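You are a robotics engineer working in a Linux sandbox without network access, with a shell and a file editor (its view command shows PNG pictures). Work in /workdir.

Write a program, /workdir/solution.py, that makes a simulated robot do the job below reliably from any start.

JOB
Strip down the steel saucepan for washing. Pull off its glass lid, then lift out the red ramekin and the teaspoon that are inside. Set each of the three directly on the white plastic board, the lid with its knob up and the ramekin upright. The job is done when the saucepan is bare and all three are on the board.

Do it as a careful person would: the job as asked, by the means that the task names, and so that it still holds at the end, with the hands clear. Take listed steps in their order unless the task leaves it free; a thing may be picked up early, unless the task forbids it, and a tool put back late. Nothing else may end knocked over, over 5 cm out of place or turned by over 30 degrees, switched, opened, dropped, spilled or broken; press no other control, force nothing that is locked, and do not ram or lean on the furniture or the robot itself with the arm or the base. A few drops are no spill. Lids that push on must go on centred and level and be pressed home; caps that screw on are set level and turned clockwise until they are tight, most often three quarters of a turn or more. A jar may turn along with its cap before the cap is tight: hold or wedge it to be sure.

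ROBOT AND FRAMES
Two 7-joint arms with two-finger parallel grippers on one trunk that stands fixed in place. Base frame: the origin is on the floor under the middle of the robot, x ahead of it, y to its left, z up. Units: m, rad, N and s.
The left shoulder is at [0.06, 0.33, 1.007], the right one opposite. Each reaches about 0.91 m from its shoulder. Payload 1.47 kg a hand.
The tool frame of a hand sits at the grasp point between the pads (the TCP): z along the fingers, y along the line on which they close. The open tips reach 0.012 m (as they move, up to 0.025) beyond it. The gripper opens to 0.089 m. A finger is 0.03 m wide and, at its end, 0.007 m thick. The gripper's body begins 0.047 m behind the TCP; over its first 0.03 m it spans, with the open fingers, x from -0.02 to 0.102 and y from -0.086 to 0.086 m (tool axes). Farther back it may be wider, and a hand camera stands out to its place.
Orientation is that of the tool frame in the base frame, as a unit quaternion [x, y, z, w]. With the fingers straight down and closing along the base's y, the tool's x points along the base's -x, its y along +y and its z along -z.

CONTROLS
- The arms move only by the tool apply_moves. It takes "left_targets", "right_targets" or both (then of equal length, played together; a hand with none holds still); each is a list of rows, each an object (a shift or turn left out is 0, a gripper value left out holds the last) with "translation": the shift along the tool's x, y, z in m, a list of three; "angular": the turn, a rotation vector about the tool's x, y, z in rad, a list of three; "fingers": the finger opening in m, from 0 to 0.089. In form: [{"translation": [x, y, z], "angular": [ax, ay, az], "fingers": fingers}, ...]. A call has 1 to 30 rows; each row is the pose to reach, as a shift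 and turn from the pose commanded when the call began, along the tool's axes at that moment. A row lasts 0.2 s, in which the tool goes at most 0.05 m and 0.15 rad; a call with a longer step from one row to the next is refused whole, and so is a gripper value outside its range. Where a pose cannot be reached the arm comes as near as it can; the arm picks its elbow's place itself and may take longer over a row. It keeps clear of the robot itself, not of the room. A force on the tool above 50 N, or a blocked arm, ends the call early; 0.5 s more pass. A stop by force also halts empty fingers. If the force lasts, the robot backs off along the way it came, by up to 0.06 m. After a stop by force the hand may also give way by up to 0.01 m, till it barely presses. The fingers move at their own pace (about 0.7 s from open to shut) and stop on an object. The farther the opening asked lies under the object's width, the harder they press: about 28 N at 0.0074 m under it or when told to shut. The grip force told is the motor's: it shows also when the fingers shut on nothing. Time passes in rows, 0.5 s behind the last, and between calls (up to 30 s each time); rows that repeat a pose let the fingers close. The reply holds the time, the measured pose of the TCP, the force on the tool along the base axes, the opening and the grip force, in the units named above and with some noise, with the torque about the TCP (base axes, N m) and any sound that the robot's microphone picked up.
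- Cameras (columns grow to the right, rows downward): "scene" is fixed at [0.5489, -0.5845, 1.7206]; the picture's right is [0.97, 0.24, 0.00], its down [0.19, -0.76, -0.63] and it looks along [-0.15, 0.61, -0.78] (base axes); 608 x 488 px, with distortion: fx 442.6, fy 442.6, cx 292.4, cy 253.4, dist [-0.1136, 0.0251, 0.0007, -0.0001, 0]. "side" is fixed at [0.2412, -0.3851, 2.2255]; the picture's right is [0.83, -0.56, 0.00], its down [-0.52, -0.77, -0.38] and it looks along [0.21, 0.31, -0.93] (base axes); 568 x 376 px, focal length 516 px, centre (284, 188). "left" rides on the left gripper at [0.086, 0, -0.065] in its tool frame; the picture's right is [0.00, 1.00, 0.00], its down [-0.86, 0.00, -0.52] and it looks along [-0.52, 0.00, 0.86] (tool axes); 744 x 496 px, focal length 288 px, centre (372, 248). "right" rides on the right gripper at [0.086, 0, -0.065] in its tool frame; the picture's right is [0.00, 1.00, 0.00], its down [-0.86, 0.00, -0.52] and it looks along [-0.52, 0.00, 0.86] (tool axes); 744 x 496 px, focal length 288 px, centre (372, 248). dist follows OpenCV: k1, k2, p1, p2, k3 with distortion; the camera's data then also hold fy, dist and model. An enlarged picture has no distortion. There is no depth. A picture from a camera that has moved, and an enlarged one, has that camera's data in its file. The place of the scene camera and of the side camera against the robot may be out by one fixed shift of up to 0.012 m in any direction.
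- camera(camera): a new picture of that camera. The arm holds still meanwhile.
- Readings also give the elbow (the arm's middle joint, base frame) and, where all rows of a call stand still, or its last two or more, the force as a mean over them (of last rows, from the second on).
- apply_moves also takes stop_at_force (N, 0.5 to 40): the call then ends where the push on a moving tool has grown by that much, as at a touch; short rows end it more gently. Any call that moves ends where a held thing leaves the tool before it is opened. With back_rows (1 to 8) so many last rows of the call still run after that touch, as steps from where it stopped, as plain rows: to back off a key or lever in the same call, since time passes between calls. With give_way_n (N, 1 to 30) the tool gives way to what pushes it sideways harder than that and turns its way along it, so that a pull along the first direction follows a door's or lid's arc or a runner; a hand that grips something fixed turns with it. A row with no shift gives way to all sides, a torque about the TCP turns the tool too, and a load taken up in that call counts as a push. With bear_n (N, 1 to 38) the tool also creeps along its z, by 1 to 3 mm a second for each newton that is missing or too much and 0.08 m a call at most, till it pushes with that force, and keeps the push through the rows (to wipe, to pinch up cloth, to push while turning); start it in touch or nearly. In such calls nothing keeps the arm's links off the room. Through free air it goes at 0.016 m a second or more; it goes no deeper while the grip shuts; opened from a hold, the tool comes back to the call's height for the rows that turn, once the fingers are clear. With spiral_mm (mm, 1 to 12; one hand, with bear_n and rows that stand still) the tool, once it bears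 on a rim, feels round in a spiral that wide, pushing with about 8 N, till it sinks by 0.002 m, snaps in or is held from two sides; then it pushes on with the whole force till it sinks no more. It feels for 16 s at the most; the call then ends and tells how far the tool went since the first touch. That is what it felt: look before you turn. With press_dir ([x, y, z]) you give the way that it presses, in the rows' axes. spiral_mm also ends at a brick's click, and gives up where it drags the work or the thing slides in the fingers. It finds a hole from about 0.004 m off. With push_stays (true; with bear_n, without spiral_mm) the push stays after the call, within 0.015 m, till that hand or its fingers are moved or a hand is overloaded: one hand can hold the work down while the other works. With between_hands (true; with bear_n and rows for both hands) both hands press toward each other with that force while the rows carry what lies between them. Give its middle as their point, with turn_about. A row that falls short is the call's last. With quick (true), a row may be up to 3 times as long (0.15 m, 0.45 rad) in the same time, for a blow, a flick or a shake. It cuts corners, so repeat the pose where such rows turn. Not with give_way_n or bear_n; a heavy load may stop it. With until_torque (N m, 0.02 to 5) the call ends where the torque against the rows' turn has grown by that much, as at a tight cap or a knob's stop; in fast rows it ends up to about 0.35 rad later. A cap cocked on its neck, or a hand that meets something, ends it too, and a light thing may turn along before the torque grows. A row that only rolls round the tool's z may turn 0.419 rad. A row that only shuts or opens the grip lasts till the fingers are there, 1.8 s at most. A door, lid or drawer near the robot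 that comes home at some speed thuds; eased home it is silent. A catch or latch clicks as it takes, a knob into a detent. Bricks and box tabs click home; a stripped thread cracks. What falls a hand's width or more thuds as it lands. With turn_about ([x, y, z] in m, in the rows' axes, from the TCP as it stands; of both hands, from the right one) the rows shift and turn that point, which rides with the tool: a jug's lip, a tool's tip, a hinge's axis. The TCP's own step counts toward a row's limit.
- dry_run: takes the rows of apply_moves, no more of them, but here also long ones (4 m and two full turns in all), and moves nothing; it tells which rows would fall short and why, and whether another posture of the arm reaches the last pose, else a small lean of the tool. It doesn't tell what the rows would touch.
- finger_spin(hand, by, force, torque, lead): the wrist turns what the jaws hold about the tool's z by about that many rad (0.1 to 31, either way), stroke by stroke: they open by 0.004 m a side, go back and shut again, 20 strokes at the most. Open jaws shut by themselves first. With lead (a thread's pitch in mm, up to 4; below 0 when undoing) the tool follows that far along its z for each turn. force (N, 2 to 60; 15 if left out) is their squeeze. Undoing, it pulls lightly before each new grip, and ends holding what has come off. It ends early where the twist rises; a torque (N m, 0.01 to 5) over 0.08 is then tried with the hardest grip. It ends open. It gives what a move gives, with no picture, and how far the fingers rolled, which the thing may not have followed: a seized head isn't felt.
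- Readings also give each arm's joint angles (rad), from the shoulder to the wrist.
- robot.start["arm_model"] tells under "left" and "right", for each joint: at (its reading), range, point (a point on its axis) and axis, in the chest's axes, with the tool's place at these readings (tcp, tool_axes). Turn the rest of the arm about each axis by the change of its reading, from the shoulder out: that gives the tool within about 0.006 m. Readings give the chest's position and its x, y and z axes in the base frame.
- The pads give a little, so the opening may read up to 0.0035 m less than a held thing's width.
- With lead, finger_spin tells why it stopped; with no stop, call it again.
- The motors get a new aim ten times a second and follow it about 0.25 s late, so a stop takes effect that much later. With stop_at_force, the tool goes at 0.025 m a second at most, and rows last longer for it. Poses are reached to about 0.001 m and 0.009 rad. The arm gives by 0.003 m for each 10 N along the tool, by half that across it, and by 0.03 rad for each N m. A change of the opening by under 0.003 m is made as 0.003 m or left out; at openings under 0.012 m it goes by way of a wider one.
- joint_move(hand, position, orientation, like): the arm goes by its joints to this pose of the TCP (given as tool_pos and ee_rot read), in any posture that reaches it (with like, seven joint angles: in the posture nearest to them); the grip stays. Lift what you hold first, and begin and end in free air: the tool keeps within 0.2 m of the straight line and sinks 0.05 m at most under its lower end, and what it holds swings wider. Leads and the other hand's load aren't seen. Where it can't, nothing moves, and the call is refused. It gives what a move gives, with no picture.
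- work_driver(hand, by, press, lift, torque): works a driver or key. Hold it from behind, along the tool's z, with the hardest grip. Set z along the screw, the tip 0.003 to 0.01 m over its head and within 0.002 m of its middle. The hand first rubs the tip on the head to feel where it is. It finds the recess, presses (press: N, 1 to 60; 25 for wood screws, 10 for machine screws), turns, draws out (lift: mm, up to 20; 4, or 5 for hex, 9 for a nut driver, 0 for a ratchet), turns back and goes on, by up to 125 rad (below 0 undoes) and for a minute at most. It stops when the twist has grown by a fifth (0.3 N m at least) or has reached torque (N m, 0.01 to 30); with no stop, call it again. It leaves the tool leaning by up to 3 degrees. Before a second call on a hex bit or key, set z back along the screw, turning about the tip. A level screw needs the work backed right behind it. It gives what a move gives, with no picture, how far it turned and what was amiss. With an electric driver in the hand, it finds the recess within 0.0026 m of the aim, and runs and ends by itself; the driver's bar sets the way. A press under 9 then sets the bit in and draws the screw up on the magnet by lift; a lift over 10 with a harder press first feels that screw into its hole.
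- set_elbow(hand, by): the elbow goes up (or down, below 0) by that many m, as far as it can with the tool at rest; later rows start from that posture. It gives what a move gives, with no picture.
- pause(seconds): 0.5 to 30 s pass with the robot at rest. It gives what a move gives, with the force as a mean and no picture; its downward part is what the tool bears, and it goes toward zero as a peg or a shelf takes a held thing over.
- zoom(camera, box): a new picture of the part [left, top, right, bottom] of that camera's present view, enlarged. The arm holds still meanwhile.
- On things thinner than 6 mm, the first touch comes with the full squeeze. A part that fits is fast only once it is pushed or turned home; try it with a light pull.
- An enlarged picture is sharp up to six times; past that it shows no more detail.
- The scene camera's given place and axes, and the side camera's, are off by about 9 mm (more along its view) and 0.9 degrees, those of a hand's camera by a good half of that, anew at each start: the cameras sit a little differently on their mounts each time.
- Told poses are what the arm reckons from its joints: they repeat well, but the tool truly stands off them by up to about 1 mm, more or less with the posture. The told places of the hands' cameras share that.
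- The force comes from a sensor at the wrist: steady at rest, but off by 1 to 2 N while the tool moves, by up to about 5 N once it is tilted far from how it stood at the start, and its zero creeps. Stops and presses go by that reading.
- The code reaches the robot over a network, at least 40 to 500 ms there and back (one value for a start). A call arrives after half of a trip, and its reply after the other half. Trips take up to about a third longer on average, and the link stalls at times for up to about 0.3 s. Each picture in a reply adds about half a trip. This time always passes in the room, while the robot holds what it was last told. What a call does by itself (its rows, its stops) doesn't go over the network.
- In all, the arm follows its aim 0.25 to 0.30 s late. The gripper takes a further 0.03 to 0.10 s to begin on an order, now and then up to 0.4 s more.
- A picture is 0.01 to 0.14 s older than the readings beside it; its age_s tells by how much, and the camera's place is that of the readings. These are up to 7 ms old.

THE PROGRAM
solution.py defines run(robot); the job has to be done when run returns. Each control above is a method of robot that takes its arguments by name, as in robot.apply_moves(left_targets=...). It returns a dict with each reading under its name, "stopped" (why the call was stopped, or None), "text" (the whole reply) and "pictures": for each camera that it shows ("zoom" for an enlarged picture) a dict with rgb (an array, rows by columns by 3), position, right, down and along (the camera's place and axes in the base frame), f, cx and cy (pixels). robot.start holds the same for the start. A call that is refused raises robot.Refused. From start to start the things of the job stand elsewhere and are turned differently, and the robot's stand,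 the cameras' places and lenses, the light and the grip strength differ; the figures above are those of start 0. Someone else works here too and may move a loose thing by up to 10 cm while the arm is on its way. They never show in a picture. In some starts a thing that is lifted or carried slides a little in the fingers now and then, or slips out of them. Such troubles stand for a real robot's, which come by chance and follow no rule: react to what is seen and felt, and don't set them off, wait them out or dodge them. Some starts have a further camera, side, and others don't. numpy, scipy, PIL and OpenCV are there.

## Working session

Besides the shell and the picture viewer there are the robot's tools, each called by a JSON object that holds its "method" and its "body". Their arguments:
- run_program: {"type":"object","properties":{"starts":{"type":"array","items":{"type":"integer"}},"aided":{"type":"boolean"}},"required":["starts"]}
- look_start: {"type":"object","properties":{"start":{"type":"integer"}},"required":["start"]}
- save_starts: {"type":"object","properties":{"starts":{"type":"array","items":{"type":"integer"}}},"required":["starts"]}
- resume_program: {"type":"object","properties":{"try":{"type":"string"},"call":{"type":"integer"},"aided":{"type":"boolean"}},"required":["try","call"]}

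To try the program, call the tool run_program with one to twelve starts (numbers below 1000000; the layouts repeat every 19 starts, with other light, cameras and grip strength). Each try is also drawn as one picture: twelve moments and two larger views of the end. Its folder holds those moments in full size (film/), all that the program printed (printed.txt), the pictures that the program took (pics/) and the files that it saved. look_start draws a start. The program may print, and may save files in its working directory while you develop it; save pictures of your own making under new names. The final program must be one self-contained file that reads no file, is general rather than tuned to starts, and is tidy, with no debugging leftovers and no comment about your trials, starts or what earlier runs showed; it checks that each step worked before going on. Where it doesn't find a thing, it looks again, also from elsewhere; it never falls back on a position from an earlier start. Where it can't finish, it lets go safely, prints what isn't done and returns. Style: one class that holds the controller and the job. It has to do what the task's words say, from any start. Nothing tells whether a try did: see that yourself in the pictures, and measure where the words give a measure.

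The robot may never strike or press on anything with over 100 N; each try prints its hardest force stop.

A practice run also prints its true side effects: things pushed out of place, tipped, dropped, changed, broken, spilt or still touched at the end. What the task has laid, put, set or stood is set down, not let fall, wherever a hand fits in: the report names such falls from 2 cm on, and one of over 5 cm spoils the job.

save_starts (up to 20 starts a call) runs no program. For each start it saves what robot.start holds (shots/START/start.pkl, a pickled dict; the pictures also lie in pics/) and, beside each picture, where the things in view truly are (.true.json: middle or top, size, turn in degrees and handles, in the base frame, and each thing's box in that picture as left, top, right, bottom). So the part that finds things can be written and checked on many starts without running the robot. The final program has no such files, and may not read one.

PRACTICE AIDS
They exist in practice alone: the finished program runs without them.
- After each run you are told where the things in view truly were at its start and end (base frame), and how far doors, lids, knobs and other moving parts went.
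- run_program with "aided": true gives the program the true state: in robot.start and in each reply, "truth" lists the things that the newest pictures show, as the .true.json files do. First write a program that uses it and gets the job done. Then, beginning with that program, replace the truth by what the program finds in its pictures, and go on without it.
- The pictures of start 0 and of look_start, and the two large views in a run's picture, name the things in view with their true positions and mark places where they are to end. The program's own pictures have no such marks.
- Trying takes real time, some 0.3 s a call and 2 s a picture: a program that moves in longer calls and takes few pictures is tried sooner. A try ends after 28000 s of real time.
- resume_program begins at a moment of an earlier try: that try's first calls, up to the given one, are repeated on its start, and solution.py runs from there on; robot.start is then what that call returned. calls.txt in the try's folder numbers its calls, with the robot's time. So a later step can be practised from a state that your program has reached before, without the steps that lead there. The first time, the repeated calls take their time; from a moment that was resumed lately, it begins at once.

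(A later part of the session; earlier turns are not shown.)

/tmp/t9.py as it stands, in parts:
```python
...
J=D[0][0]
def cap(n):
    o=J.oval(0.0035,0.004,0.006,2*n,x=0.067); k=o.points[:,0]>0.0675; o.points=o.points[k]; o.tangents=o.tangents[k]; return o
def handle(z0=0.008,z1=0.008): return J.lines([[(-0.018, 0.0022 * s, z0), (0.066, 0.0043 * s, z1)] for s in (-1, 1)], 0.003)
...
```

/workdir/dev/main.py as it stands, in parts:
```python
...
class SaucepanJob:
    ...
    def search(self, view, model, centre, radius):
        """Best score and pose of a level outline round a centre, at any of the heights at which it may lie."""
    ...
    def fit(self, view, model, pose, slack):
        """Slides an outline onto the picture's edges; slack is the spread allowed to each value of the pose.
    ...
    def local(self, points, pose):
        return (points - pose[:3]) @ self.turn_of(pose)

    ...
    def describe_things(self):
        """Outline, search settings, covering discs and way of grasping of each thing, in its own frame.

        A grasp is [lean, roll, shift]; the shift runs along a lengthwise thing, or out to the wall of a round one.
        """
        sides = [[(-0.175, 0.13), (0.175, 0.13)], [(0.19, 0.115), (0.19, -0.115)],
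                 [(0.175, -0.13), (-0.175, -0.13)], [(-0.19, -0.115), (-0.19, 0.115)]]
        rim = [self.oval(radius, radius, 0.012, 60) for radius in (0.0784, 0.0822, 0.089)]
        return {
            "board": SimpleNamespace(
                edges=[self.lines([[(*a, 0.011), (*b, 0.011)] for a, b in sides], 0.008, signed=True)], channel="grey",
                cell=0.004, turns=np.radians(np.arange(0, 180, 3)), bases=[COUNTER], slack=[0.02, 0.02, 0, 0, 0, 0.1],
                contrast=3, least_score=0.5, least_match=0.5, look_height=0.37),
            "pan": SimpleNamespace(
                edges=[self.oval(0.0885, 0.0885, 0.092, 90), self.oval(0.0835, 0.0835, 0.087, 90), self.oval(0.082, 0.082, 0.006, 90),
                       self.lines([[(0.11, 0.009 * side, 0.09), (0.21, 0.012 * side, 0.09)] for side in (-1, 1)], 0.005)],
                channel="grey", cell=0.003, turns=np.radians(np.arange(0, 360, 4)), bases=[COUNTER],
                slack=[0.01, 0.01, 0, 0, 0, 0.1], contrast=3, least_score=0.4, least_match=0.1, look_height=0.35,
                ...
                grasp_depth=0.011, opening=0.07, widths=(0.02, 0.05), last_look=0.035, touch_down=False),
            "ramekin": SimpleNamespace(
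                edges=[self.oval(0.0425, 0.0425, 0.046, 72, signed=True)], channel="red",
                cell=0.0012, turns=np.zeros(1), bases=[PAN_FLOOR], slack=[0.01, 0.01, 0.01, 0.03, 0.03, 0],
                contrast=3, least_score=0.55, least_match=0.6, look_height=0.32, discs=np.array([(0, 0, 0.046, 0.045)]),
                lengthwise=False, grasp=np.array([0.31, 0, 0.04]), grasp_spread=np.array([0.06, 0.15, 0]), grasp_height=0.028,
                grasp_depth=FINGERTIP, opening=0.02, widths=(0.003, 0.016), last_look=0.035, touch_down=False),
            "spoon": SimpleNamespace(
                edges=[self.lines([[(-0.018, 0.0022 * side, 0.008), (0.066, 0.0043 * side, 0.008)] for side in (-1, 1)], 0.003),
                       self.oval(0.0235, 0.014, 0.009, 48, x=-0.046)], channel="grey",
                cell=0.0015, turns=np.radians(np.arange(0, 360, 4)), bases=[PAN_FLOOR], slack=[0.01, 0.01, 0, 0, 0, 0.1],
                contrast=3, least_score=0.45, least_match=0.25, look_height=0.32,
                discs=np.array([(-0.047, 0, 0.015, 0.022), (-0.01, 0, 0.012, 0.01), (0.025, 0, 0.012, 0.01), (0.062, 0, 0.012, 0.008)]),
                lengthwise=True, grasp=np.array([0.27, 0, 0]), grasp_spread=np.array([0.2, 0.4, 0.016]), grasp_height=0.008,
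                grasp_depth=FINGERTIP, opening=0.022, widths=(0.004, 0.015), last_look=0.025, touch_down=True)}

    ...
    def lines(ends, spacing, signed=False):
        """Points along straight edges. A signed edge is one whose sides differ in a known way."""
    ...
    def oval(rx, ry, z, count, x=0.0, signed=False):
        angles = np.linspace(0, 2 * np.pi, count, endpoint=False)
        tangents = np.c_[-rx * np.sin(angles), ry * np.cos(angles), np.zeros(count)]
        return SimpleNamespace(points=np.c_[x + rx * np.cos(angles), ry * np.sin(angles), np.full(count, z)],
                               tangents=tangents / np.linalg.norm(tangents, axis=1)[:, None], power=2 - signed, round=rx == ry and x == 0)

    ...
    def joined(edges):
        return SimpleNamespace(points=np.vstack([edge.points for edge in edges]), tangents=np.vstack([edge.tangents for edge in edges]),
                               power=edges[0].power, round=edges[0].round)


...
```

```bash
cd /workdir && sed -n 400,525p dev/main.py
```

```text
            return PAN_FLOOR
        return BOARD_TOP if self.on_board(pose) else COUNTER

    def on_board(self, pose):
        return bool((np.abs(self.local(pose[:3], self.poses["board"])[:2]) < BOARD_HALF).all())

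    def measure_hold(self, view, name):
        """Sees how a round thing now hangs in the fingers."""
        if not self.models[name].lengthwise:
            pose, match = self.fit_swung(view, self.models[name], self.held_pose(), self.tool()[0])
            if match >= 0.6:
                self.held = self.grasp_now(name, pose)

    def board_has_moved(self, view):
        """Whether such of the board's edges as show past the things on it and in the hand are no longer in their place."""
        for name in self.done:
            self.hide(view, self.shell(name, self.poses[name]))
        if self.held.name != "lid":
            self.hide(view, self.shell(self.held.name, self.held_pose()))
        model, board = self.models["board"], self.poses["board"]
        if self.visible(view, self.project(view, self.placed(model.edges[0].points, board[None]))).mean() < 0.25:
            return False
        pose, match = self.fit(view, model, board, model.slack)
        return match < 0.4 or np.abs((pose - board) * [1, 1, 0, 0, 0, 0.15]).max() > 0.008

    def note_litter(self, view):
        """Notes where something coloured or black, other than the three things, lies on the board."""
        for name in self.done:
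            self.hide(view, self.shell(name, self.poses[name]))
        x, y = np.meshgrid(np.arange(-0.18, 0.181, 0.01), np.arange(-0.12, 0.121, 0.01))
        points = self.placed(np.dstack([x, y, np.full_like(x, BOARD_TOP - COUNTER)]), self.poses["board"])
        pixels = self.project(view, points)
        colour = self.sample(cv2.GaussianBlur(view.rgb, (0, 0), 2.5), pixels)
        seen = self.visible(view, pixels) & ((np.abs(x) < 0.135) | (np.abs(y) > 0.05))
        ratio = (colour + 10) / (np.median(colour[seen], axis=0) + 10)
        self.litter = points[seen & ((ratio.min(2) < 0.55 * ratio.max(2)) | (ratio.max(2) < 0.25))]

    # ---- Pictures

    def snap(self):
        """A view through the working hand's camera, with the gripper masked out."""
        picture = self.robot.camera(camera=self.arm)["pictures"][self.arm]
        view, opening = self.view_of(picture), self.opening()
        if opening > OPEN - 0.002 and self.mounts[self.arm].match < 0.9:
            self.calibrate(view)
        tcp, axes = self.tool()
        view.position, view.axes = tcp + axes @ self.mounts[self.arm].place, self.mounts[self.arm].axes @ axes.T
        tip = 0.012 + 0.013 * np.sqrt(max(0.0, 1 - (opening / OPEN) ** 2))
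        pad = [(x, opening / 2 + y, tip - z) for x in (-0.016, 0.016) for y in (0, 0.008) for z in (0, 0.045)]
        link = [(x, opening / 2 + y, tip - z) for x in (-0.011, 0.011)
                for y, z in ((0, 0.008), (0.013, 0.008), (0, 0.07), (0.02, 0.04), (0.055, 0.065))]
        palm = [(x, y, z) for x in (-0.03, 0.03) for y in (0, 0.052) for z in (-0.045, -0.065)]
        for part in (pad, link, palm):
            for side in (-1, 1):
                self.hide(view, tcp + (np.array(part) * [1, side, 1]) @ axes.T)
        return view

    def calibrate(self, view):
        """Finds how the camera sits on its mount from where the open fingers show in its picture."""
        view.position, view.axes = CAMERA_PLACE, CAMERA_AXES
        edge = self.lines(np.vstack([OPEN_FINGER_EDGES[:, ::-1] * [1, -1, 1], OPEN_FINGER_EDGES]), 0.001, signed=True)
        across = 3 * self.directions(view, edge.points[::3], edge.tangents[::3])[1]
        steps = np.arange(-0.018, 0.0181, 0.0012)
        shifts = np.stack(np.meshgrid(steps, steps, steps), -1).reshape(-1, 3)
        pixels = self.project(view, edge.points[::3] + shifts[:, None])
        image = cv2.GaussianBlur(np.log(np.minimum(view.grey, 150) + 20), (0, 0), 1.5)
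        contrast = self.sample(image, pixels + across) - self.sample(image, pixels - across)
        pose = np.r_[shifts[contrast.clip(-0.7, 0.7).mean(1).argmax()], 0, 0, 0]
        pose, match = self.fit(view, SimpleNamespace(edges=[edge], channel="grey"), pose, [0.01] * 3 + [0.004] * 3)
        if match > max(0.5, self.mounts[self.arm].match):
            turn = self.turn_of(pose)
            self.mounts[self.arm] = SimpleNamespace(place=(CAMERA_PLACE - pose[:3]) @ turn, axes=CAMERA_AXES @ turn, match=match)

    @staticmethod
    def view_of(picture):
        rgb, focal = picture["rgb"].astype(np.float32), np.array([picture["f"], picture.get("fy", picture["f"])])
        centre = np.array([picture["cx"], picture["cy"]]) - 0.5
        if picture.get("dist") is not None:
            lens = np.array([[focal[0], 0, centre[0]], [0, focal[1], centre[1]], [0, 0, 1]])
            rgb = cv2.undistort(rgb, lens, np.array(picture["dist"], float))
        return SimpleNamespace(
            rgb=rgb, grey=rgb.mean(2), red=255 * (rgb[..., 0] - rgb[..., 1]) / (rgb[..., 0] + rgb[..., 1] + 40),
            position=np.array(picture["position"]), axes=np.array([picture[key] for key in ("right", "down", "along")]),
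            focal=focal, centre=centre, clear=np.ones(rgb.shape[:2], np.uint8))

    def search(self, view, model, centre, radius):
        """Best score and pose of a level outline round a centre, at any of the heights at which it may lie."""
        size = int(max(np.linalg.norm(edge.points[:, :2], axis=1).max() for edge in model.edges) / model.cell) + 2
        spans = np.ceil(np.broadcast_to(radius, 2) / model.cell).astype(int) + size
        x, y = np.meshgrid(*[middle + model.cell * np.arange(-span, span + 1) for middle, span in zip(centre, spans)])
        blur = max(0.7, 0.4 * model.cell * view.focal[0] / np.linalg.norm(view.position - [*centre, COUNTER]))
        image = cv2.GaussianBlur(getattr(view, model.channel), (0, 0), blur)
        scores = np.ones((len(model.bases), len(model.turns), len(x) - 2 * size, len(x[0]) - 2 * size), np.float32)
        for base, score in zip(model.bases, scores):
            for edge in model.edges:
                pixels = self.project(view, np.dstack([x, y, np.full_like(x, base + edge.points[:, 2].mean())]))
                score *= self.agreement(self.sample(image, pixels), self.visible(view, pixels), edge, model, size).clip(0)
        base, turn, row, column = np.unravel_index(scores.argmax(), scores.shape)
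        return (scores.max() ** (1 / len(model.edges)),
                np.array([x[0, column + size], y[row + size, 0], model.bases[base], 0, 0, model.turns[turn]]))

    def agreement(self, plan, visible, edge, model, size):
        """For each turn and place, how well the edges of a picture as seen from above run along a part of an outline."""
        field, responses = self.edge_field(plan / model.contrast, visible, edge.power), []
        for turn in model.turns[:1] if edge.round else model.turns:
            normals = ((edge.tangents[:, 1] - 1j * edge.tangents[:, 0]) * np.exp(1j * turn)) ** edge.power
            cells = np.round(self.placed(edge.points, np.array([0, 0, 0, 0, 0, turn])) / model.cell).astype(int) + size
            stamp = np.zeros((2 * size + 1, 2 * size + 1, 2), np.float32)
            np.add.at(stamp, (cells[:, 1], cells[:, 0]), np.c_[normals.real, normals.imag] / len(cells))
            responses.append(cv2.matchTemplate(field, stamp, cv2.TM_CCORR))
        return np.array(responses)

    @staticmethod
    def edge_field(image, visible, power):
        """Which way the edges of a picture face; with power 2, opposite ways count as the same."""
        gy, gx = np.gradient(cv2.GaussianBlur(image, (0, 0), 0.7))
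        field = ((gx + 1j * gy) / np.sqrt(gx * gx + gy * gy + 1) * visible) ** power
        return np.dstack([field.real, field.imag]).astype(np.float32)

    def fit_swung(self, view, model, pose, pivot):
        """As fit, for a thing that may have swung a long way about a pivot."""
        def poses(changes):
            swing = Rotation.from_rotvec(changes[..., 3:])
            return np.concatenate([pivot + changes[..., :3] + swing.apply(pose[:3] - pivot),
                                   (swing * Rotation.from_euler("xyz", pose[3:])).as_euler("xyz")], -1)
```

```bash
cd /workdir && python - <<'E'
s=open('dev/main.py').read()
old=s[s.index('                edges=[self.lines([[(-0.018, 0.0022 * side'):s.index('                cell=0.0015, turns')]
new='''                edges=[self.lines(handle, 0.003), self.oval(0.0235, 0.014, 0.009, 48, x=-0.048)], channel="grey",
'''
print(old)
E
cat > /tmp/t9b.py <<'E'
exec(open('/tmp/t9.py').read().split('V={')[0])
def H(dx,sp=0.003,capsp=0.0008):
    h=J.lines([[(-0.018+dx, 0.0022 * s, 0.008), (0.066+dx, 0.0043 * s, 0.008)] for s in (-1, 1)], sp)
    c=J.lines([[(0.066+dx,0.0043*s,0.006),(0.0695+dx,0.002*s,0.006)] for s in (-1,1)]+[[(0.0703+dx,-0.002,0.006),(0.0703+dx,0.002,0.006)]],capsp)
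    return J.joined([h,c])
def H2(dx,n=16):
    h=J.lines([[(-0.018+dx, 0.0022 * s, 0.008), (0.066+dx, 0.0043 * s, 0.008)] for s in (-1, 1)], 0.003)
    return J.joined([h,J.oval(0.004,0.004,0.006,n,x=0.0665+dx)])
def H3(dx,n=5):
    h=J.lines([[(-0.018+dx, 0.0022 * s, 0.008), (0.066+dx, 0.0043 * s, 0.008)] for s in (-1, 1)], 0.003)
    return J.joined([h,J.lines([[(0.070+dx,-0.003,0.006),(0.070+dx,0.003,0.006)]],0.006/n)])
V={'cap':[J.joined([handle(),cap(16)]),J.oval(0.0235,0.014,0.009,48,x=-0.046)],
 'poly':[H(-0.002),J.oval(0.0235,0.014,0.009,48,x=-0.048)],
 'fullcircle':[H2(-0.002,24),J.oval(0.0235,0.014,0.009,48,x=-0.048)],
 'bar':[H3(-0.002,10),J.oval(0.0235,0.014,0.009,48,x=-0.048)],
 }
exec('for k,edges'+open('/tmp/t9.py').read().split('for k,edges')[1])
E
time python /tmp/t9b.py
```

```text
                edges=[self.lines([[(-0.018, 0.0022 * side, 0.008), (0.066, 0.0043 * side, 0.008)] for side in (-1, 1)], 0.003),
                       self.oval(0.0235, 0.014, 0.009, 48, x=-0.046)], channel="grey",

49
cap 
 mean [ 0.6   0.59 -2.55  0.82 -2.3   0.75  0.7 ] 
 sd   [0.06 0.11 2.02 2.24 1.94 1.64 1.79] 
 min  [ 0.51  0.36 -9.44 -3.96 -8.84 -3.08 -2.56] 
 max  [0.75 0.79 0.75 7.27 1.56 5.27 5.29]
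poly 
 mean [ 0.6   0.58  0.14  1.29 -0.09  1.14  1.33] 
 sd   [0.06 0.11 2.49 2.56 2.36 2.06 2.18] 
 min  [ 0.5   0.37 -6.44 -4.84 -7.15 -3.16 -6.  ] 
 max  [0.75 0.8  7.01 6.79 6.98 6.14 6.86]
fullcircle 
 mean [ 0.57  0.59 -1.09  1.48 -1.01  1.2   0.98] 
 sd   [0.06 0.1  2.44 2.4  2.21 1.97 2.25] 
 min  [ 0.49  0.32 -6.44 -3.58 -6.81 -3.19 -4.61] 
 max  [0.71 0.76 4.01 6.75 3.33 5.94 6.73]
bar 
 mean [0.61 0.58 0.78 1.59 0.69 1.28 1.22] 
 sd   [0.07 0.13 3.46 2.55 3.25 2.09 1.83] 
 min  [ 0.51  0.32 -6.44 -3.58 -7.18 -3.14 -2.54] 
 max  [0.77 0.76 9.6  6.75 9.6  5.95 5.11]
real	0m56.065s
user	0m56.098s
sys	0m0.148s
```

```bash
cd /workdir && cat > /tmp/t9c.py <<'E'
exec(open('/tmp/t9b.py').read().split("V={'cap'")[0])
def capdx(dx,n=16):
    o=J.oval(0.0035,0.004,0.006,2*n,x=0.067+dx); k=o.points[:,0]>0.0675+dx; o.points=o.points[k]; o.tangents=o.tangents[k]
    return J.joined([J.lines([[(-0.018+dx, 0.0022 * s, 0.008), (0.066+dx, 0.0043 * s, 0.008)] for s in (-1, 1)], 0.003),o])
V={'base':[handle(),J.oval(0.0235,0.014,0.009,48,x=-0.046)],
 'cap':[capdx(-0.002),J.oval(0.0235,0.014,0.009,48,x=-0.048)],
 'poly':[H(-0.002),J.oval(0.0235,0.014,0.009,48,x=-0.048)],
 }
for k,edges in V.items():
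    R=[]
    for j,v,p,f in D:
        if 'approach' not in f: continue
        m=j.models['spoon']; m.edges=edges
        if 'late' in f: sc,q=np.nan,prev
        else: sc,q=j.search(v,m,p[:2]+0.01,0.05)
        q=np.r_[q[:2],p[2],q[3:]]
        q,mt=j.fit(v,m,q,m.slack); prev=q
        R.append(['late' in f,mt,*(j.local(q[:3],p)[:2]*1000),np.degrees((q[5]-p[5]+np.pi)%(2*np.pi)-np.pi)])
    R=np.array(R)
    for l in (0,1):
        r=R[R[:,0]==l]; print(k,l,len(r),'mean',r.mean(0)[1:],'sd',r.std(0)[1:],'min',r.min(0)[1:],'max',r.max(0)[1:])
E
time python /tmp/t9c.py
```

```text
49
base 0 17 mean [ 0.61 -3.56  1.66  1.36] sd [0.07 2.28 1.93 2.32] min [ 0.5  -7.68 -1.44 -4.61] max [0.75 0.55 5.53 5.67]
base 1 12 mean [ 0.48 -2.99  0.98  1.34] sd [0.09 2.5  1.72 2.63] min [ 0.29 -6.71 -2.43 -3.35] max [0.67 1.29 4.33 7.1 ]
cap 0 17 mean [ 0.57 -0.22  1.11  0.69] sd [0.09 2.98 1.62 2.32] min [ 0.35 -5.65 -0.51 -6.16] max [0.74 6.05 5.7  4.52]
cap 1 12 mean [0.53 0.04 0.65 0.47] sd [0.1  2.82 1.4  3.  ] min [ 0.35 -3.33 -0.39 -6.63] max [0.67 6.34 4.3  6.78]
poly 0 17 mean [ 0.54 -0.24  1.03  1.04] sd [0.09 2.27 1.84 1.86] min [ 0.38 -3.53 -2.14 -4.91] max [0.68 4.84 5.73 4.37]
poly 1 12 mean [0.48 0.08 0.73 0.99] sd [0.08 2.83 1.71 2.87] min [ 0.37 -2.62 -1.64 -6.  ] max [0.65 6.98 4.39 6.86]
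real	0m21.199s
user	0m21.268s
sys	0m0.120s
```

```bash
cd /workdir && python - <<'E'
s=open('dev/main.py').read()
old=s[s.index('                edges=[self.lines([[(-0.018, 0.0022 * side'):s.index('                cell=0.0015, turns')]
new='''                edges=[self.joined(stem), self.oval(0.0235, 0.014, 0.009, 48, x=-0.048)], channel="grey",
'''
s=s.replace(old,new)
s=s.replace('''        return {
            "board": SimpleNamespace(''','''        tip = [(0.064, 0.0043, 0.006), (0.068, 0.002, 0.006), (0.068, -0.002, 0.006), (0.064, -0.0043, 0.006)]
        stem = [self.lines([[(-0.02, 0.0022 * side, 0.008), (0.064, 0.0043 * side, 0.008)] for side in (-1, 1)], 0.003),
                self.lines(list(zip(tip, tip[1:])), 0.0008)]
        return {
            "board": SimpleNamespace(''')
s=s.replace("grasp=np.array([0.27, 0, 0]), grasp_spread=np.array([0.2, 0.4, 0.016])","grasp=np.array([0.27, 0, 0.004]), grasp_spread=np.array([0.2, 0.4, 0.012])")
open('dev/main.py','w').write(s)
E
time python /tmp/t6.py 0 1 2 3 4 5 6 7 8 9 10 11 12 13 14 15 16 17 18
```

```text
 0 | l r225 c36 R61 e21 g99 | r r103 c9 R174 e19 g20 | s [92 16 15] s14 r51 c7 R48 e27 g28 | s [-80  14   0] s5 r101 c9 R54 e24 g24
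 1 | l r226 c36 R132 e26 g99 | r r101 c9 R58 e20 g21 | s [92 16 15] s14 r49 c7 R95 e30 g29 | s [-80  14   0] s5 r102 c9 R118 e22 g21
 2 | l r224 c36 R77 e33 g99 | r r113 c9 R73 e19 g21 | s [92 16 15] s14 r61 c7 R159 e28 g26 | s [-80  14   0] s5 r91 c9 R118 e20 g19
 3 | l r225 c36 R128 e19 g99 | r r103 c9 R152 e21 g20 | s [92 16 15] s14 r51 c7 R33 e28 g24 | s [-80  14   0] s5 r101 c9 R39 e26 g25
 4 | l r222 c36 R31 e38 g99 | r r91 c9 R26 e22 g23 | s [92 16 15] s14 r38 c7 R118 e25 g26 | s [-80  14   0] s5 r113 c9 R75 e20 g19
 5 | l r226 c36 R66 e24 g99 | r r101 c9 R36 e21 g19 | s [92 16 15] s14 r49 c7 R53 e29 g30 | s [-80  14   0] s5 r102 c9 R107 e22 g22
 6 | l r222 c36 R63 e23 g99 | r r90 c9 R20 e17 g25 | s [92 16 15] s14 r38 c7 R30 e27 g29 | s [-80  14   0] s5 r113 c9 R81 e22 g22
 7 | l r225 c36 R107 e26 g99 | r r103 c9 R48 e20 g20 | s [92 16 15] s14 r51 c7 R67 e30 g29 | s [-80  14   0] s5 r101 c9 R106 e22 g21
 8 | l r224 c36 R79 e21 g99 | r r86 c9 R37 e19 g20 | s [92 16 15] s14 r37 c7 R55 e30 g31 | s [-80  14   0] s5 r100 c9 R108 e24 g23
 9 | l r224 c36 R121 e27 g99 | r r113 c9 R181 e20 g19 | s [92 16 15] s14 r61 c7 R57 e25 g26 | s [-80  14   0] s5 r91 c9 R61 e22 g21
10 | l r225 c36 R133 e22 g99 | r r113 c9 R171 e19 g19 | s [92 16 15] s14 r61 c7 R34 e26 g24 | s [-80  14   0] s5 r91 c9 R36 e23 g24
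11 | l r224 c36 R123 e17 g99 | r r113 c9 R176 e21 g20 | s [92 16 15] s14 r61 c7 R45 e29 g30 | s [-80  14   0] s5 r91 c9 R61 e26 g26
12 | l r226 c36 R58 e29 g99 | r r101 c9 R69 e19 g19 | s [92 16 15] s14 r49 c7 R159 e29 g27 | s [-80  14   0] s5 r102 c9 R120 e22 g21
13 | l r226 c36 R51 e23 g99 | r r101 c9 R24 e18 g20 | s [92 16 15] s14 r49 c7 R39 e29 g29 | s [-80  14   0] s5 r102 c9 R44 e28 g27
14 | l r226 c36 R143 e26 g99 | r r103 c9 R173 e21 g19 | s [92 16 15] s14 r51 c7 R39 e26 g23 | s [-80  14   0] s5 r101 c9 R39 e21 g22
15 | l r218 c36 R5 e12 g99 | r r71 c9 R13 e48 g13 | s [92 16 15] s14 r23 c7 R90 e19 g19 | s [-80  14   0] s5 r105 c9 R57 e15 g15
16 | l r226 c36 R87 e25 g99 | r r101 c9 R100 e19 g20 | s [92 16 15] s14 r49 c7 R154 e30 g29 | s [-80  14   0] s5 r102 c9 R144 e22 g22
17 | l r226 c36 R72 e32 g99 | r r103 c9 R40 e22 g21 | s [92 16 15] s14 r51 c7 R54 e29 g27 | s [-80  14   0] s5 r101 c9 R105 e21 g21
18 | l r226 c36 R64 e33 g99 | r r101 c9 R39 e21 g20 | s [92 16 15] s14 r49 c7 R65 e28 g26 | s [-80  14   0] s5 r102 c9 R33 e25 g25
real	0m24.028s
user	0m23.738s
sys	0m0.433s
```

```bash
cd /workdir && cat dev/main.py dev/wrap.py > solution.py && python -c "import solution"
```

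```text
(no output)
```

{"method": "run_program", "body": {"starts": [2,4,12,16,17,18], "aided": true}}

```text
start 2: the program ran to its end; ended at 185 s after 95 calls; force stops 0; side effects: none; picture: runs/014_start2/film.png
truly, at the start (base frame, m): saucepan lid middle [0.563, 0.3, 1.015], turned -90.0 degrees; plastic board middle [0.464, -0.247, 0.905], turned -85.0 degrees; ramekin middle [0.588, 0.3, 0.928], turned -90.0 degrees; teaspoon middle [0.533, 0.298, 0.912], turned -89.0 degrees; saucepan middle [0.563, 0.217, 0.949], turned -90.0 degrees; wire clamp bow middle [0.792, -0.017, 1.021], slid to 0.0015 (shut 0.0, open 0.009); heap of mustard middle [0.745, -0.107, 0.927]
truly, at the end (base frame, m): saucepan lid middle [0.448, -0.293, 0.94], turned -164.0 degrees; plastic board middle [0.464, -0.247, 0.905], turned -85.0 degrees; ramekin middle [0.388, -0.148, 0.934], turned -78.0 degrees; teaspoon middle [0.536, -0.148, 0.918], turned 102.0 degrees; heap of mustard middle [0.745, -0.107, 0.927]; little mustard dish middle [0.745, -0.107, 0.918], turned -91.0 degrees; wooden jar lid middle [0.8, -0.05, 1.021], turned to -0.0 degrees (shut 0.0, open 125.0)
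truly, parts that move: wire clamp bow slides from 0 (shut) to 9 (open) mm: 1.5 at the start, 1.5 to 1.5 on the way, 1.5 at the end; cutlery drawer slides from 0 (shut) to 340 (open) mm: 0 at the start, 0 to 0 on the way, 0 at the end; wooden jar lid turns from 0 (shut) to 125 (open) degrees: -0 at the start, -0 to -0 on the way, -0 at the end; utensil drawer slides from 0 (shut) to 340 (open) mm: 0 at the start, 0 to 0 on the way, 0 at the end; wire clamp lever turns from 0 (shut) to 155 (open) degrees: -0 at the start, -0 to -0 on the way, -0 at the end; wire clamp loop turns from 0 (shut) to 235 (open) degrees: -0.3 at the start, -0.3 to -0.3 on the way, -0.3 at the end; hob power key slides from 0 (shut) to 2 (open) mm: -0 at the start, -0 to -0 on the way, -0 at the end
Done: the saucepan is bare, and lid, ramekin and teaspoon are on the board.
t 184.2 ['pick failed spoon']

start 4: the program ran to its end; ended at 198 s after 103 calls; force stops 0; side effects: none; picture: runs/014_start4/film.png
truly, at the start (base frame, m): saucepan lid middle [0.513, 0.2, 1.015], turned -90.0 degrees; plastic board middle [0.42, -0.331, 0.905], turned 87.0 degrees; ramekin middle [0.538, 0.2, 0.928], turned -90.0 degrees; teaspoon middle [0.483, 0.198, 0.912], turned -89.0 degrees; saucepan middle [0.513, 0.117, 0.949], turned -90.0 degrees
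truly, at the end (base frame, m): saucepan lid middle [0.418, -0.373, 0.94], turned -129.0 degrees; plastic board middle [0.42, -0.331, 0.905], turned 87.0 degrees; ramekin middle [0.487, -0.231, 0.934], turned -87.0 degrees; teaspoon middle [0.339, -0.231, 0.918], turned 79.0 degrees; heap of mustard middle [0.695, -0.207, 0.927]; little mustard dish middle [0.695, -0.207, 0.918], turned -91.0 degrees; wooden jar lid middle [0.75, -0.15, 1.021], turned to -0.0 degrees (shut 0.0, open 125.0); frankfurter sausage middle [0.75, -0.253, 0.927]; hot dog bun middle [0.756, -0.26, 0.931]; clip-top mustard jar middle [0.75, -0.149, 0.957], turned -76.0 degrees
truly, parts that move: cutlery drawer slides from 0 (shut) to 340 (open) mm: 0 at the start, 0 to 0 on the way, 0 at the end; wooden jar lid turns from 0 (shut) to 125 (open) degrees: -0 at the start, -0 to -0 on the way, -0 at the end; utensil drawer slides from 0 (shut) to 340 (open) mm: 0 at the start, 0 to 0 on the way, 0 at the end; wire clamp lever turns from 0 (shut) to 155 (open) degrees: -0 at the start, -0 to -0 on the way, -0 at the end; hob power key slides from 0 (shut) to 2 (open) mm: -0 at the start, -0 to -0 on the way, -0 at the end
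Done: the saucepan is bare, and lid, ramekin and teaspoon are on the board.
t 197.2 ['stop:d pose is now the measured one', 'pick failed spoon']

start 12: the program ran to its end; ended at 207 s after 94 calls; force stops 0; side effects: none; picture: runs/014_start12/film.png
truly, at the start (base frame, m): saucepan lid middle [0.512, 0.25, 1.015], turned -90.0 degrees; plastic board middle [0.432, -0.261, 0.905], turned -92.0 degrees; ramekin middle [0.537, 0.25, 0.928], turned -90.0 degrees; teaspoon middle [0.483, 0.248, 0.912], turned -89.0 degrees; saucepan middle [0.512, 0.167, 0.949], turned -90.0 degrees
truly, at the end (base frame, m): saucepan lid middle [0.448, -0.302, 0.94], turned -130.0 degrees; plastic board middle [0.432, -0.261, 0.905], turned -92.0 degrees; ramekin middle [0.502, -0.158, 0.934], turned -101.0 degrees; teaspoon middle [0.36, -0.163, 0.918], turned -100.0 degrees; heap of mustard middle [0.695, -0.156, 0.927]; little mustard dish middle [0.695, -0.157, 0.918], turned -91.0 degrees; wooden jar lid middle [0.75, -0.1, 1.021], turned to -0.0 degrees (shut 0.0, open 125.0); wire clamp lever middle [0.741, -0.063, 0.982], turned to -0.0 degrees (shut 0.0, open 155.0); clip-top mustard jar middle [0.75, -0.099, 0.957], turned -76.0 degrees; frankfurter sausage middle [0.75, -0.203, 0.927]; hot dog bun middle [0.756, -0.21, 0.931]
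truly, parts that move: cutlery drawer slides from 0 (shut) to 340 (open) mm: 0 at the start, 0 to 0 on the way, 0 at the end; wooden jar lid turns from 0 (shut) to 125 (open) degrees: -0 at the start, -0 to -0 on the way, -0 at the end; utensil drawer slides from 0 (shut) to 340 (open) mm: 0 at the start, 0 to 0 on the way, 0 at the end; wire clamp lever turns from 0 (shut) to 155 (open) degrees: -0 at the start, -0 to -0 on the way, -0 at the end; wire clamp bow slides from 0 (shut) to 9 (open) mm: 1.5 at the start, 1.5 to 1.5 on the way, 1.5 at the end; wire clamp loop turns from 0 (shut) to 235 (open) degrees: -0.3 at the start, -0.3 to -0.3 on the way, -0.3 at the end; hob power key slides from 0 (shut) to 2 (open) mm: -0 at the start, -0 to -0 on the way, -0 at the end
Done: the saucepan is bare, and lid, ramekin and teaspoon are on the board.
t 206.2 ['pick failed spoon']

start 16: the program ran to its end; ended at 172 s after 94 calls; force stops 0; side effects: none; picture: runs/014_start16/film.png
truly, at the start (base frame, m): saucepan lid middle [0.513, 0.25, 1.015], turned -90.0 degrees; plastic board middle [0.408, -0.227, 0.905], turned -95.0 degrees; ramekin middle [0.538, 0.25, 0.928], turned -90.0 degrees; teaspoon middle [0.483, 0.248, 0.912], turned -89.0 degrees; saucepan middle [0.513, 0.167, 0.949], turned -90.0 degrees
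truly, at the end (base frame, m): saucepan lid middle [0.425, -0.271, 0.94], turned -117.0 degrees; plastic board middle [0.408, -0.227, 0.905], turned -95.0 degrees; ramekin middle [0.484, -0.126, 0.934], turned -87.0 degrees; teaspoon middle [0.34, -0.131, 0.918], turned -103.0 degrees; heap of mustard middle [0.695, -0.157, 0.927]; little mustard dish middle [0.695, -0.157, 0.918], turned -91.0 degrees; wooden jar lid middle [0.75, -0.1, 1.021], turned to -0.0 degrees (shut 0.0, open 125.0); wire clamp lever middle [0.741, -0.063, 0.982], turned to -0.0 degrees (shut 0.0, open 155.0); clip-top mustard jar middle [0.75, -0.099, 0.957], turned -76.0 degrees
truly, parts that move: cutlery drawer slides from 0 (shut) to 340 (open) mm: 0 at the start, 0 to 0 on the way, 0 at the end; wire clamp bow slides from 0 (shut) to 9 (open) mm: 1.5 at the start, 1.5 to 1.5 on the way, 1.5 at the end; wooden jar lid turns from 0 (shut) to 125 (open) degrees: -0 at the start, -0 to -0 on the way, -0 at the end; wire clamp lever turns from 0 (shut) to 155 (open) degrees: -0 at the start, -0 to -0 on the way, -0 at the end; utensil drawer slides from 0 (shut) to 340 (open) mm: 0 at the start, 0 to 0 on the way, 0 at the end; wire clamp loop turns from 0 (shut) to 235 (open) degrees: -0.3 at the start, -0.3 to -0.3 on the way, -0.3 at the end; hob power key slides from 0 (shut) to 2 (open) mm: -0 at the start, -0 to -0 on the way, -0 at the end
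Done: the saucepan is bare, and lid, ramekin and teaspoon are on the board.
t 171.7 ['pick failed spoon']

start 17: the program ran to its end; ended at 186 s after 81 calls; force stops 0; side effects: none; picture: runs/014_start17/film.png
truly, at the start (base frame, m): saucepan lid middle [0.562, 0.25, 1.015], turned -90.0 degrees; plastic board middle [0.493, -0.222, 0.906], turned 172.0 degrees; ramekin middle [0.587, 0.25, 0.928], turned -90.0 degrees; teaspoon middle [0.533, 0.248, 0.912], turned -89.0 degrees; saucepan middle [0.562, 0.167, 0.949], turned -90.0 degrees
truly, at the end (base frame, m): saucepan lid middle [0.539, -0.233, 0.941], turned -103.0 degrees; plastic board middle [0.493, -0.222, 0.906], turned 172.0 degrees; ramekin middle [0.388, -0.27, 0.934], turned -99.0 degrees; teaspoon middle [0.415, -0.123, 0.918], turned -175.0 degrees; heap of mustard middle [0.745, -0.156, 0.927]; wire clamp bow middle [0.792, -0.067, 1.021], slid to 0.0015 (shut 0.0, open 0.009); wooden jar lid middle [0.8, -0.1, 1.021], turned to -0.0 degrees (shut 0.0, open 125.0); little mustard dish middle [0.745, -0.157, 0.918], turned -94.0 degrees; wire clamp loop middle [0.792, -0.068, 1.005], turned to -0.5 degrees (shut 0.0, open 235.0); wire clamp lever middle [0.791, -0.063, 0.982], turned to -0.0 degrees (shut 0.0, open 155.0); clip-top mustard jar middle [0.8, -0.099, 0.957], turned -76.0 degrees; frankfurter sausage middle [0.8, -0.203, 0.927]; hot dog bun middle [0.806, -0.21, 0.931]
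truly, parts that move: cutlery drawer slides from 0 (shut) to 340 (open) mm: 0 at the start, 0 to 0 on the way, 0 at the end; wire clamp bow slides from 0 (shut) to 9 (open) mm: 1.5 at the start, 1.5 to 1.5 on the way, 1.5 at the end; wooden jar lid turns from 0 (shut) to 125 (open) degrees: -0 at the start, -0 to -0 on the way, -0 at the end; wire clamp lever turns from 0 (shut) to 155 (open) degrees: -0 at the start, -0 to -0 on the way, -0 at the end; utensil drawer slides from 0 (shut) to 340 (open) mm: 0 at the start, 0 to 0 on the way, 0 at the end; wire clamp loop turns from 0 (shut) to 235 (open) degrees: -0.5 at the start, -0.5 to -0.5 on the way, -0.5 at the end; hob power key slides from 0 (shut) to 2 (open) mm: -0 at the start, -0 to -0 on the way, -0 at the end
Done: the saucepan is bare, and lid, ramekin and teaspoon are on the board.
t 185.2 []

start 18: the program ran to its end; ended at 180 s after 81 calls; force stops 0; side effects: none; picture: runs/014_start18/film.png
truly, at the start (base frame, m): saucepan lid middle [0.513, 0.25, 1.015], turned -90.0 degrees; plastic board middle [0.456, -0.202, 0.906], turned -179.0 degrees; ramekin middle [0.538, 0.25, 0.928], turned -90.0 degrees; teaspoon middle [0.483, 0.248, 0.912], turned -89.0 degrees; saucepan middle [0.513, 0.167, 0.949], turned -90.0 degrees; wire clamp bow middle [0.742, -0.067, 1.021], slid to 0.0015 (shut 0.0, open 0.009); wooden jar lid middle [0.75, -0.1, 1.021], turned to -0.0 degrees (shut 0.0, open 125.0); heap of mustard middle [0.695, -0.156, 0.927]; little mustard dish middle [0.695, -0.157, 0.918], turned -92.0 degrees; wire clamp lever middle [0.741, -0.063, 0.982], turned to -0.0 degrees (shut 0.0, open 155.0)
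truly, at the end (base frame, m): saucepan lid middle [0.501, -0.218, 0.941], turned -139.0 degrees; plastic board middle [0.456, -0.202, 0.906], turned -179.0 degrees; ramekin middle [0.354, -0.27, 0.934], turned -99.0 degrees; teaspoon middle [0.362, -0.12, 0.918], turned -170.0 degrees; wire clamp bow middle [0.742, -0.067, 1.021], slid to 0.0015 (shut 0.0, open 0.009); wooden jar lid middle [0.75, -0.1, 1.021], turned to -0.0 degrees (shut 0.0, open 125.0); heap of mustard middle [0.695, -0.156, 0.927]; wire clamp loop middle [0.742, -0.068, 1.005], turned to -0.5 degrees (shut 0.0, open 235.0); little mustard dish middle [0.695, -0.157, 0.918], turned -96.0 degrees; wire clamp lever middle [0.741, -0.063, 0.982], turned to -0.0 degrees (shut 0.0, open 155.0); clip-top mustard jar middle [0.75, -0.099, 0.957], turned -76.0 degrees; frankfurter sausage middle [0.75, -0.203, 0.927]; hot dog bun middle [0.756, -0.21, 0.931]; burlap cloth middle [0.764, -0.121, 0.901], its own corners [[0.567, -0.014, 0.901], [0.717, -0.341, 0.901], [0.962, -0.228, 0.901], [0.815, 0.1, 0.901]], 100% lying open; saucepan middle [0.513, 0.167, 0.949], turned -90.0 degrees
truly, parts that move: wire clamp bow slides from 0 (shut) to 9 (open) mm: 1.5 at the start, 1.5 to 1.5 on the way, 1.5 at the end; wooden jar lid turns from 0 (shut) to 125 (open) degrees: -0 at the start, -0 to -0 on the way, -0 at the end; wire clamp lever turns from 0 (shut) to 155 (open) degrees: -0 at the start, -0 to -0 on the way, -0 at the end; cutlery drawer slides from 0 (shut) to 340 (open) mm: 0 at the start, 0 to 0 on the way, 0 at the end; utensil drawer slides from 0 (shut) to 340 (open) mm: 0 at the start, 0 to 0 on the way, 0 at the end; wire clamp loop turns from 0 (shut) to 235 (open) degrees: -0.5 at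 the start, -0.5 to -0.5 on the way, -0.5 at the end; hob power key slides from 0 (shut) to 2 (open) mm: -0 at the start, -0 to -0 on the way, -0 at the end
Done: the saucepan is bare, and lid, ramekin and teaspoon are on the board.
t 179.0 []
```

```bash
cd /workdir && grep -n -B6 -A6 "EVENT stop" runs/014_start4/log.txt | cut -c1-220; for s in 2 4 12 16 17 18; do echo "== $s"; grep -E "spoon" runs/014_start$s/log.txt | grep -vE "snap|spot" | cut -c1-170; done
```

```text
119- 122.3 #65 follow spoon True match 0.50 [0.4822 0.1977 0.905  0.     0.     1.5945] err [-1  0  0]
120- 123.5 #66    apply l 1 [0.4874, 0.2017, 0.961] F [-0.1, -0.2, 0.3] w 0.0218 q [-0.2, 0.2, 0.6, 1.8, -0.3, 1.5, 2.1]  
121- 127.2 #67    apply l 19 [0.4877, 0.2024, 0.9365] F [0.3, 0.0, 0.9] w 0.0218 q [-0.2, 0.3, 0.6, 1.8, -0.3, 1.5, 2.2] row 15 (left hand): the force on the tool changed 
122- 128.6 #68    apply l 7 [0.4879, 0.2023, 0.9366] F [-0.5, 0.0, 1.1] w 0.0218 q [-0.2, 0.3, 0.6, 1.8, -0.3, 1.5, 2.2] row 3 (left hand): the force on the tool changed  
123- 130.2 #69    apply l 3 [0.4881, 0.2023, 0.9368] F [-0.1, -0.6, 0.8] w 0.0062 q [-0.2, 0.3, 0.6, 1.8, -0.3, 1.5, 2.2]  
124- 132.2 #70    apply l 6 [0.4875, 0.2026, 1.0506] F [0.1, -0.1, 0.2] w 0.0 q [-0.1, 0.2, 0.6, 1.6, -0.2, 1.8, 2.1] row 6 (left hand): the held thing left the tool;  
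125: 132.2 #70 EVENT stop:d pose is now the measured one
126- 133.6 #71    apply l 3 [0.4875, 0.2026, 1.0506] F [0.2, 0.0, 0.0] w 0.0 q [-0.1, 0.2, 0.6, 1.6, -0.3, 1.8, 2.1]  
127- 134.7 #72    apply l 2 [0.4872, 0.2025, 1.0803] F [0.5, 0.0, -0.3] w 0.0 q [-0.1, 0.2, 0.6, 1.5, -0.3, 1.8, 2.1]  
128- 135.9 #73    apply l 2 [0.4536, 0.213, 1.1295] F [0.2, -0.1, 0.1] w 0.0 q [-0.1, 0.1, 0.6, 1.4, -0.2, 2.0, 2.0]  
129- 135.9 #73 EVENT pick failed spoon
130- 139.2 #74    joint l 0 [0.3849, -0.2657, 1.1701] F [0.3, 0.3, 0.1] w 0.0 q [1.0, 0.3, 0.0, 1.3, -0.0, 1.0, 0.0]  
131- 141.1 #75    apply l 3 [0.3843, -0.2659, 1.1702] F [0.2, 0.4, 0.1] w 0.0889 q [1.0, 0.3, 0.0, 1.3, -0.0, 1.0, 0.0]  
== 2
 103.3 #57 follow spoon True match 0.60 [0.5321 0.2981 0.905  0.     0.     1.6057] err [-1  0  0]
 103.3 #57 detect spoon True score 0.54 [0.532  0.2999 0.905 ]
 103.3 #57 grasp spoon left [92. 17. 16.] [ 0.0059 -0.0067  0.0301] reach 0.061 clear 0.007
 103.3 #57 grasp spoon left [92. 17. 14.] [ 0.0048 -0.0056  0.0304] reach 0.061 clear 0.007
 109.3 #59 follow spoon True match 0.62 [0.5323 0.2982 0.905  0.     0.     1.6111] err [-1  0  0]
 109.3 #59 detect spoon True score 0.61 [0.5321 0.2981 0.905 ]
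 118.1 #63 follow spoon False match 0.23 [0.5323 0.2982 0.905  0.     0.     1.6111] err 
 121.6 #65 EVENT pick failed spoon
 129.9 #70 follow spoon True match 0.52 [0.5321 0.2981 0.905  0.     0.     1.6188] err [-1  0  0]
 129.9 #70 detect spoon True score 0.64 [0.5308 0.2997 0.905 ]
 129.9 #70 grasp spoon left [93. 17. 16.] [ 0.0023 -0.0065  0.03  ] reach 0.059 clear 0.005
 129.9 #70 grasp spoon left [93. 16. 13.] [ 0.0075 -0.0054  0.0305] reach 0.060 clear 0.007
 136.6 #72 follow spoon True match 0.63 [0.532  0.2984 0.905  0.     0.     1.6152] err [-1  0  0]
 136.6 #72 detect spoon True score 0.59 [0.5321 0.2981 0.905 ]
 145.0 #76 follow spoon True match 0.27 [0.5328 0.2979 0.905  0.     0.     1.6145] err [0 0 0]
 163.3 #84 hold spoon match -1.00 shift [0. 0. 0.] tilt 0.1 true 14 [1. 0.]
 167.4 #86 hold spoon match -1.00 shift [0. 0. 0.] tilt 0.1 true 14 [ 1. -0.]
 174.9 #89 set_down spoon True [ 0.5369 -0.1481  0.911  -0.0011 -0.0026 -1.4021]
 184.2 #95 follow spoon True match 0.83 [ 0.5346 -0.1479  0.9115  0.      0.      4.9247] err [-1  0  0]
 184.2 #95 detect spoon True score 0.61 [ 0.532  -0.1464  0.905 ]
== 4
 106.6 #59 follow spoon True match 0.52 [0.4812 0.1987 0.905  0.     0.     1.6044] err [-2  1  0]
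 106.6 #59 detect spoon True score 0.54 [0.4825 0.1981 0.905 ]
 106.6 #59 grasp spoon left [92. 17. 16.] [ 0.0059 -0.0067  0.0301] reach 0.038 clear 0.007
 106.6 #59 grasp spoon left [92. 17. 14.] [ 0.0048 -0.0056  0.0304] reach 0.038 clear 0.006
 113.1 #61 follow spoon True match 0.65 [0.4817 0.1972 0.905  0.     0.     1.6091] err [-1 -1  0]
 113.1 #61 detect spoon True score 0.56 [0.4812 0.1972 0.905 ]
 122.3 #65 follow spoon True match 0.50 [0.4822 0.1977 0.905  0.     0.     1.5945] err [-1  0  0]
 135.9 #73 EVENT pick failed spoon
 144.0 #78 follow spoon True match 0.75 [0.485  0.2091 0.905  0.     0.     1.5191] err [-6  3  0]
 144.0 #78 detect spoon True score 0.69 [0.4847 0.2071 0.905 ]
 144.0 #78 grasp spoon left [87. 17. 12.] [ 0.0021 -0.0048  0.0305] reach 0.048 clear 0.009
 144.0 #78 grasp spoon left [87. 15. 12.] [-0.002  -0.005   0.0306] reach 0.047 clear 0.009
 150.2 #80 follow spoon True match 0.72 [0.4904 0.2055 0.905  0.     0.     1.4689] err [-1 -1  0]
 150.2 #80 detect spoon True score 0.56 [0.4895 0.2046 0.905 ]
 158.2 #84 follow spoon True match 0.58 [0.4897 0.2059 0.905  0.     0.     1.4554] err [-1  0  0]
 176.8 #92 hold spoon match -1.00 shift [0. 0. 0.] tilt 0.3 true 10 [-0.  0.]
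 180.8 #94 hold spoon match -1.00 shift [0. 0. 0.] tilt 0.2 true 10 [-1.  1.]
 188.4 #97 set_down spoon True [ 0.3386 -0.2309  0.9107 -0.0059 -0.0088 -1.8031]
 197.2 #103 follow spoon True match 0.49 [ 0.3365 -0.2289  0.9115  0.      0.      4.5735] err [-3  2  0]
 197.2 #103 detect spoon True score 0.72 [ 0.3368 -0.2288  0.905 ]
== 12
 120.0 #57 follow spoon True match 0.74 [0.4825 0.2484 0.905  0.     0.     1.6002] err [0 0 0]
 120.0 #57 detect spoon True score 0.58 [0.4821 0.2488 0.905 ]
 120.0 #57 grasp spoon left [92. 17. 16.] [ 0.0059 -0.0067  0.0301] reach 0.049 clear 0.007
 120.0 #57 grasp spoon left [92. 17. 14.] [ 0.0048 -0.0056  0.0304] reach 0.049 clear 0.007
 127.6 #59 follow spoon True match 0.61 [0.4812 0.2476 0.905  0.     0.     1.608 ] err [-2  0  0]
 127.6 #59 detect spoon True score 0.54 [0.481  0.2469 0.905 ]
 137.1 #63 follow spoon False match 0.10 [0.4812 0.2476 0.905  0.     0.     1.608 ] err 
 141.4 #65 EVENT pick failed spoon
 150.5 #70 follow spoon True match 0.64 [0.5205 0.2469 0.905  0.     0.     1.7051] err [-3  1  1]
 150.5 #70 detect spoon True score 0.65 [0.5187 0.2476 0.905 ]
 150.5 #70 grasp spoon left [-82.  14.   1.] [0.0087 0.0003 0.0313] reach 0.099 clear 0.009
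 150.5 #70 grasp spoon left [-82.  14.   1.] [0.0068 0.0004 0.0313] reach 0.100 clear 0.009
 157.2 #72 follow spoon True match 0.56 [0.5209 0.2464 0.905  0.     0.     1.7616] err [-2  0  1]
 157.2 #72 detect spoon True score 0.56 [0.5205 0.2469 0.905 ]
 166.7 #76 follow spoon True match 0.35 [0.5209 0.2462 0.905  0.     0.     1.753 ] err [-2  0  1]
 183.3 #83 hold spoon match -1.00 shift [0. 0. 0.] tilt 0.3 true 13 [-2.  1.]
 187.9 #85 hold spoon match -1.00 shift [0. 0. 0.] tilt 0.3 true 13 [-2.  0.]
 196.4 #88 set_down spoon True [ 0.3585 -0.1618  0.9108  0.0051 -0.0009  1.3557]
 206.2 #94 follow spoon True match 0.52 [ 0.3588 -0.1617  0.9115  0.      0.      1.3615] err [-1  1  1]
 206.2 #94 detect spoon True score 0.62 [ 0.3601 -0.1614  0.905 ]
== 16
  99.3 #57 follow spoon True match 0.70 [0.4842 0.249  0.905  0.     0.     1.6006] err [1 1 0]
  99.3 #57 detect spoon True score 0.55 [0.4842 0.2485 0.905 ]
  99.3 #57 grasp spoon left [92. 17. 16.] [ 0.0059 -0.0067  0.0301] reach 0.050 clear 0.007
  99.3 #57 grasp spoon left [92. 17. 14.] [ 0.0048 -0.0056  0.0304] reach 0.049 clear 0.007
 105.7 #59 follow spoon True match 0.65 [0.4814 0.2488 0.905  0.     0.     1.6067] err [-2  1  0]
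 105.7 #59 detect spoon True score 0.59 [0.4812 0.249  0.905 ]
 113.9 #63 follow spoon False match 0.12 [0.4814 0.2488 0.905  0.     0.     1.6067] err 
 117.1 #65 EVENT pick failed spoon
 124.2 #70 follow spoon True match 0.56 [0.5098 0.256  0.905  0.     0.     1.7606] err [ 1  2 -3]
 124.2 #70 detect spoon True score 0.65 [0.5084 0.2548 0.905 ]
 124.2 #70 grasp spoon left [-79.  13.  -1.] [ 0.0115 -0.0005  0.0314] reach 0.103 clear 0.010
 124.2 #70 grasp spoon left [-79.  13.  -0.] [ 0.0107 -0.0002  0.0313] reach 0.103 clear 0.009
 128.9 #72 follow spoon True match 0.57 [0.5058 0.2566 0.905  0.     0.     1.8236] err [-3  3 -3]
 128.9 #72 detect spoon True score 0.57 [0.5068 0.253  0.905 ]
 137.1 #76 follow spoon True match 0.58 [0.5049 0.2564 0.905  0.     0.     1.8306] err [-4  2 -3]
 151.5 #83 hold spoon match -1.00 shift [0. 0. 0.] tilt 0.4 true 7 [1. 3.]
 155.4 #85 hold spoon match -1.00 shift [0. 0. 0.] tilt 0.2 true 6 [1. 3.]
 162.6 #88 set_down spoon True [ 0.3403 -0.1281  0.9106 -0.     -0.0051  1.3412]
 171.7 #94 follow spoon True match 0.76 [ 0.3423 -0.1296  0.9115  0.      0.      1.3167] err [ 2  1 -2]
 171.7 #94 detect spoon True score 0.67 [ 0.3416 -0.1293  0.905 ]
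== 17
 124.5 #57 follow spoon True match 0.64 [0.5292 0.2522 0.905  0.     0.     1.6707] err [-4  4  0]
 124.5 #57 detect spoon True score 0.59 [0.5292 0.2503 0.905 ]
 124.5 #57 grasp spoon left [96. 17. 16.] [ 0.0059 -0.0067  0.0301] reach 0.045 clear 0.008
 124.5 #57 grasp spoon left [96. 17. 18.] [ 0.0031 -0.0075  0.0297] reach 0.044 clear 0.007
 131.6 #59 follow spoon True match 0.49 [0.5328 0.246  0.905  0.     0.     1.6133] err [ 0 -2  0]
 131.6 #59 detect spoon True score 0.52 [0.5322 0.2462 0.905 ]
 141.9 #63 follow spoon True match 0.47 [0.5342 0.2482 0.905  0.     0.     1.6112] err [1 0 0]
 159.8 #70 hold spoon match -1.00 shift [0. 0. 0.] tilt 0.1 true 14 [1. 0.]
 164.9 #72 hold spoon match -1.00 shift [0. 0. 0.] tilt 0.1 true 14 [1. 1.]
 173.7 #75 set_down spoon True [ 0.415  -0.1231  0.9115 -0.001  -0.0009  0.0118]
 185.2 #81 follow spoon True match 0.85 [ 0.4167 -0.121   0.9115  0.      0.      0.1076] err [2 2 0]
 185.2 #81 detect spoon True score 0.66 [ 0.4167 -0.1201  0.905 ]
== 18
 121.0 #57 follow spoon True match 0.67 [0.4826 0.2478 0.905  0.     0.     1.6036] err [0 0 0]
 121.0 #57 detect spoon True score 0.56 [0.4827 0.2474 0.905 ]
 121.0 #57 grasp spoon left [92. 17. 16.] [ 0.0059 -0.0067  0.0301] reach 0.049 clear 0.007
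 121.0 #57 grasp spoon left [92. 17. 14.] [ 0.0048 -0.0056  0.0304] reach 0.049 clear 0.007
 127.8 #59 follow spoon True match 0.61 [0.4827 0.2487 0.905  0.     0.     1.6138] err [0 1 0]
 127.8 #59 detect spoon True score 0.59 [0.4826 0.2478 0.905 ]
 137.9 #63 follow spoon True match 0.40 [0.4839 0.249  0.905  0.     0.     1.6273] err [1 1 0]
 154.1 #70 hold spoon match -1.00 shift [0. 0. 0.] tilt 0.4 true 16 [ 1. -0.]
 158.8 #72 hold spoon match -1.00 shift [0. 0. 0.] tilt 0.2 true 15 [ 1. -0.]
 167.7 #75 set_down spoon True [ 0.3634 -0.1206  0.911  -0.0038 -0.0001  0.1331]
 179.0 #81 follow spoon True match 0.93 [ 0.3617 -0.1198  0.9115  0.      0.      0.1894] err [0 0 0]
 179.0 #81 detect spoon True score 0.68 [ 0.3599 -0.1176  0.905 ]
```

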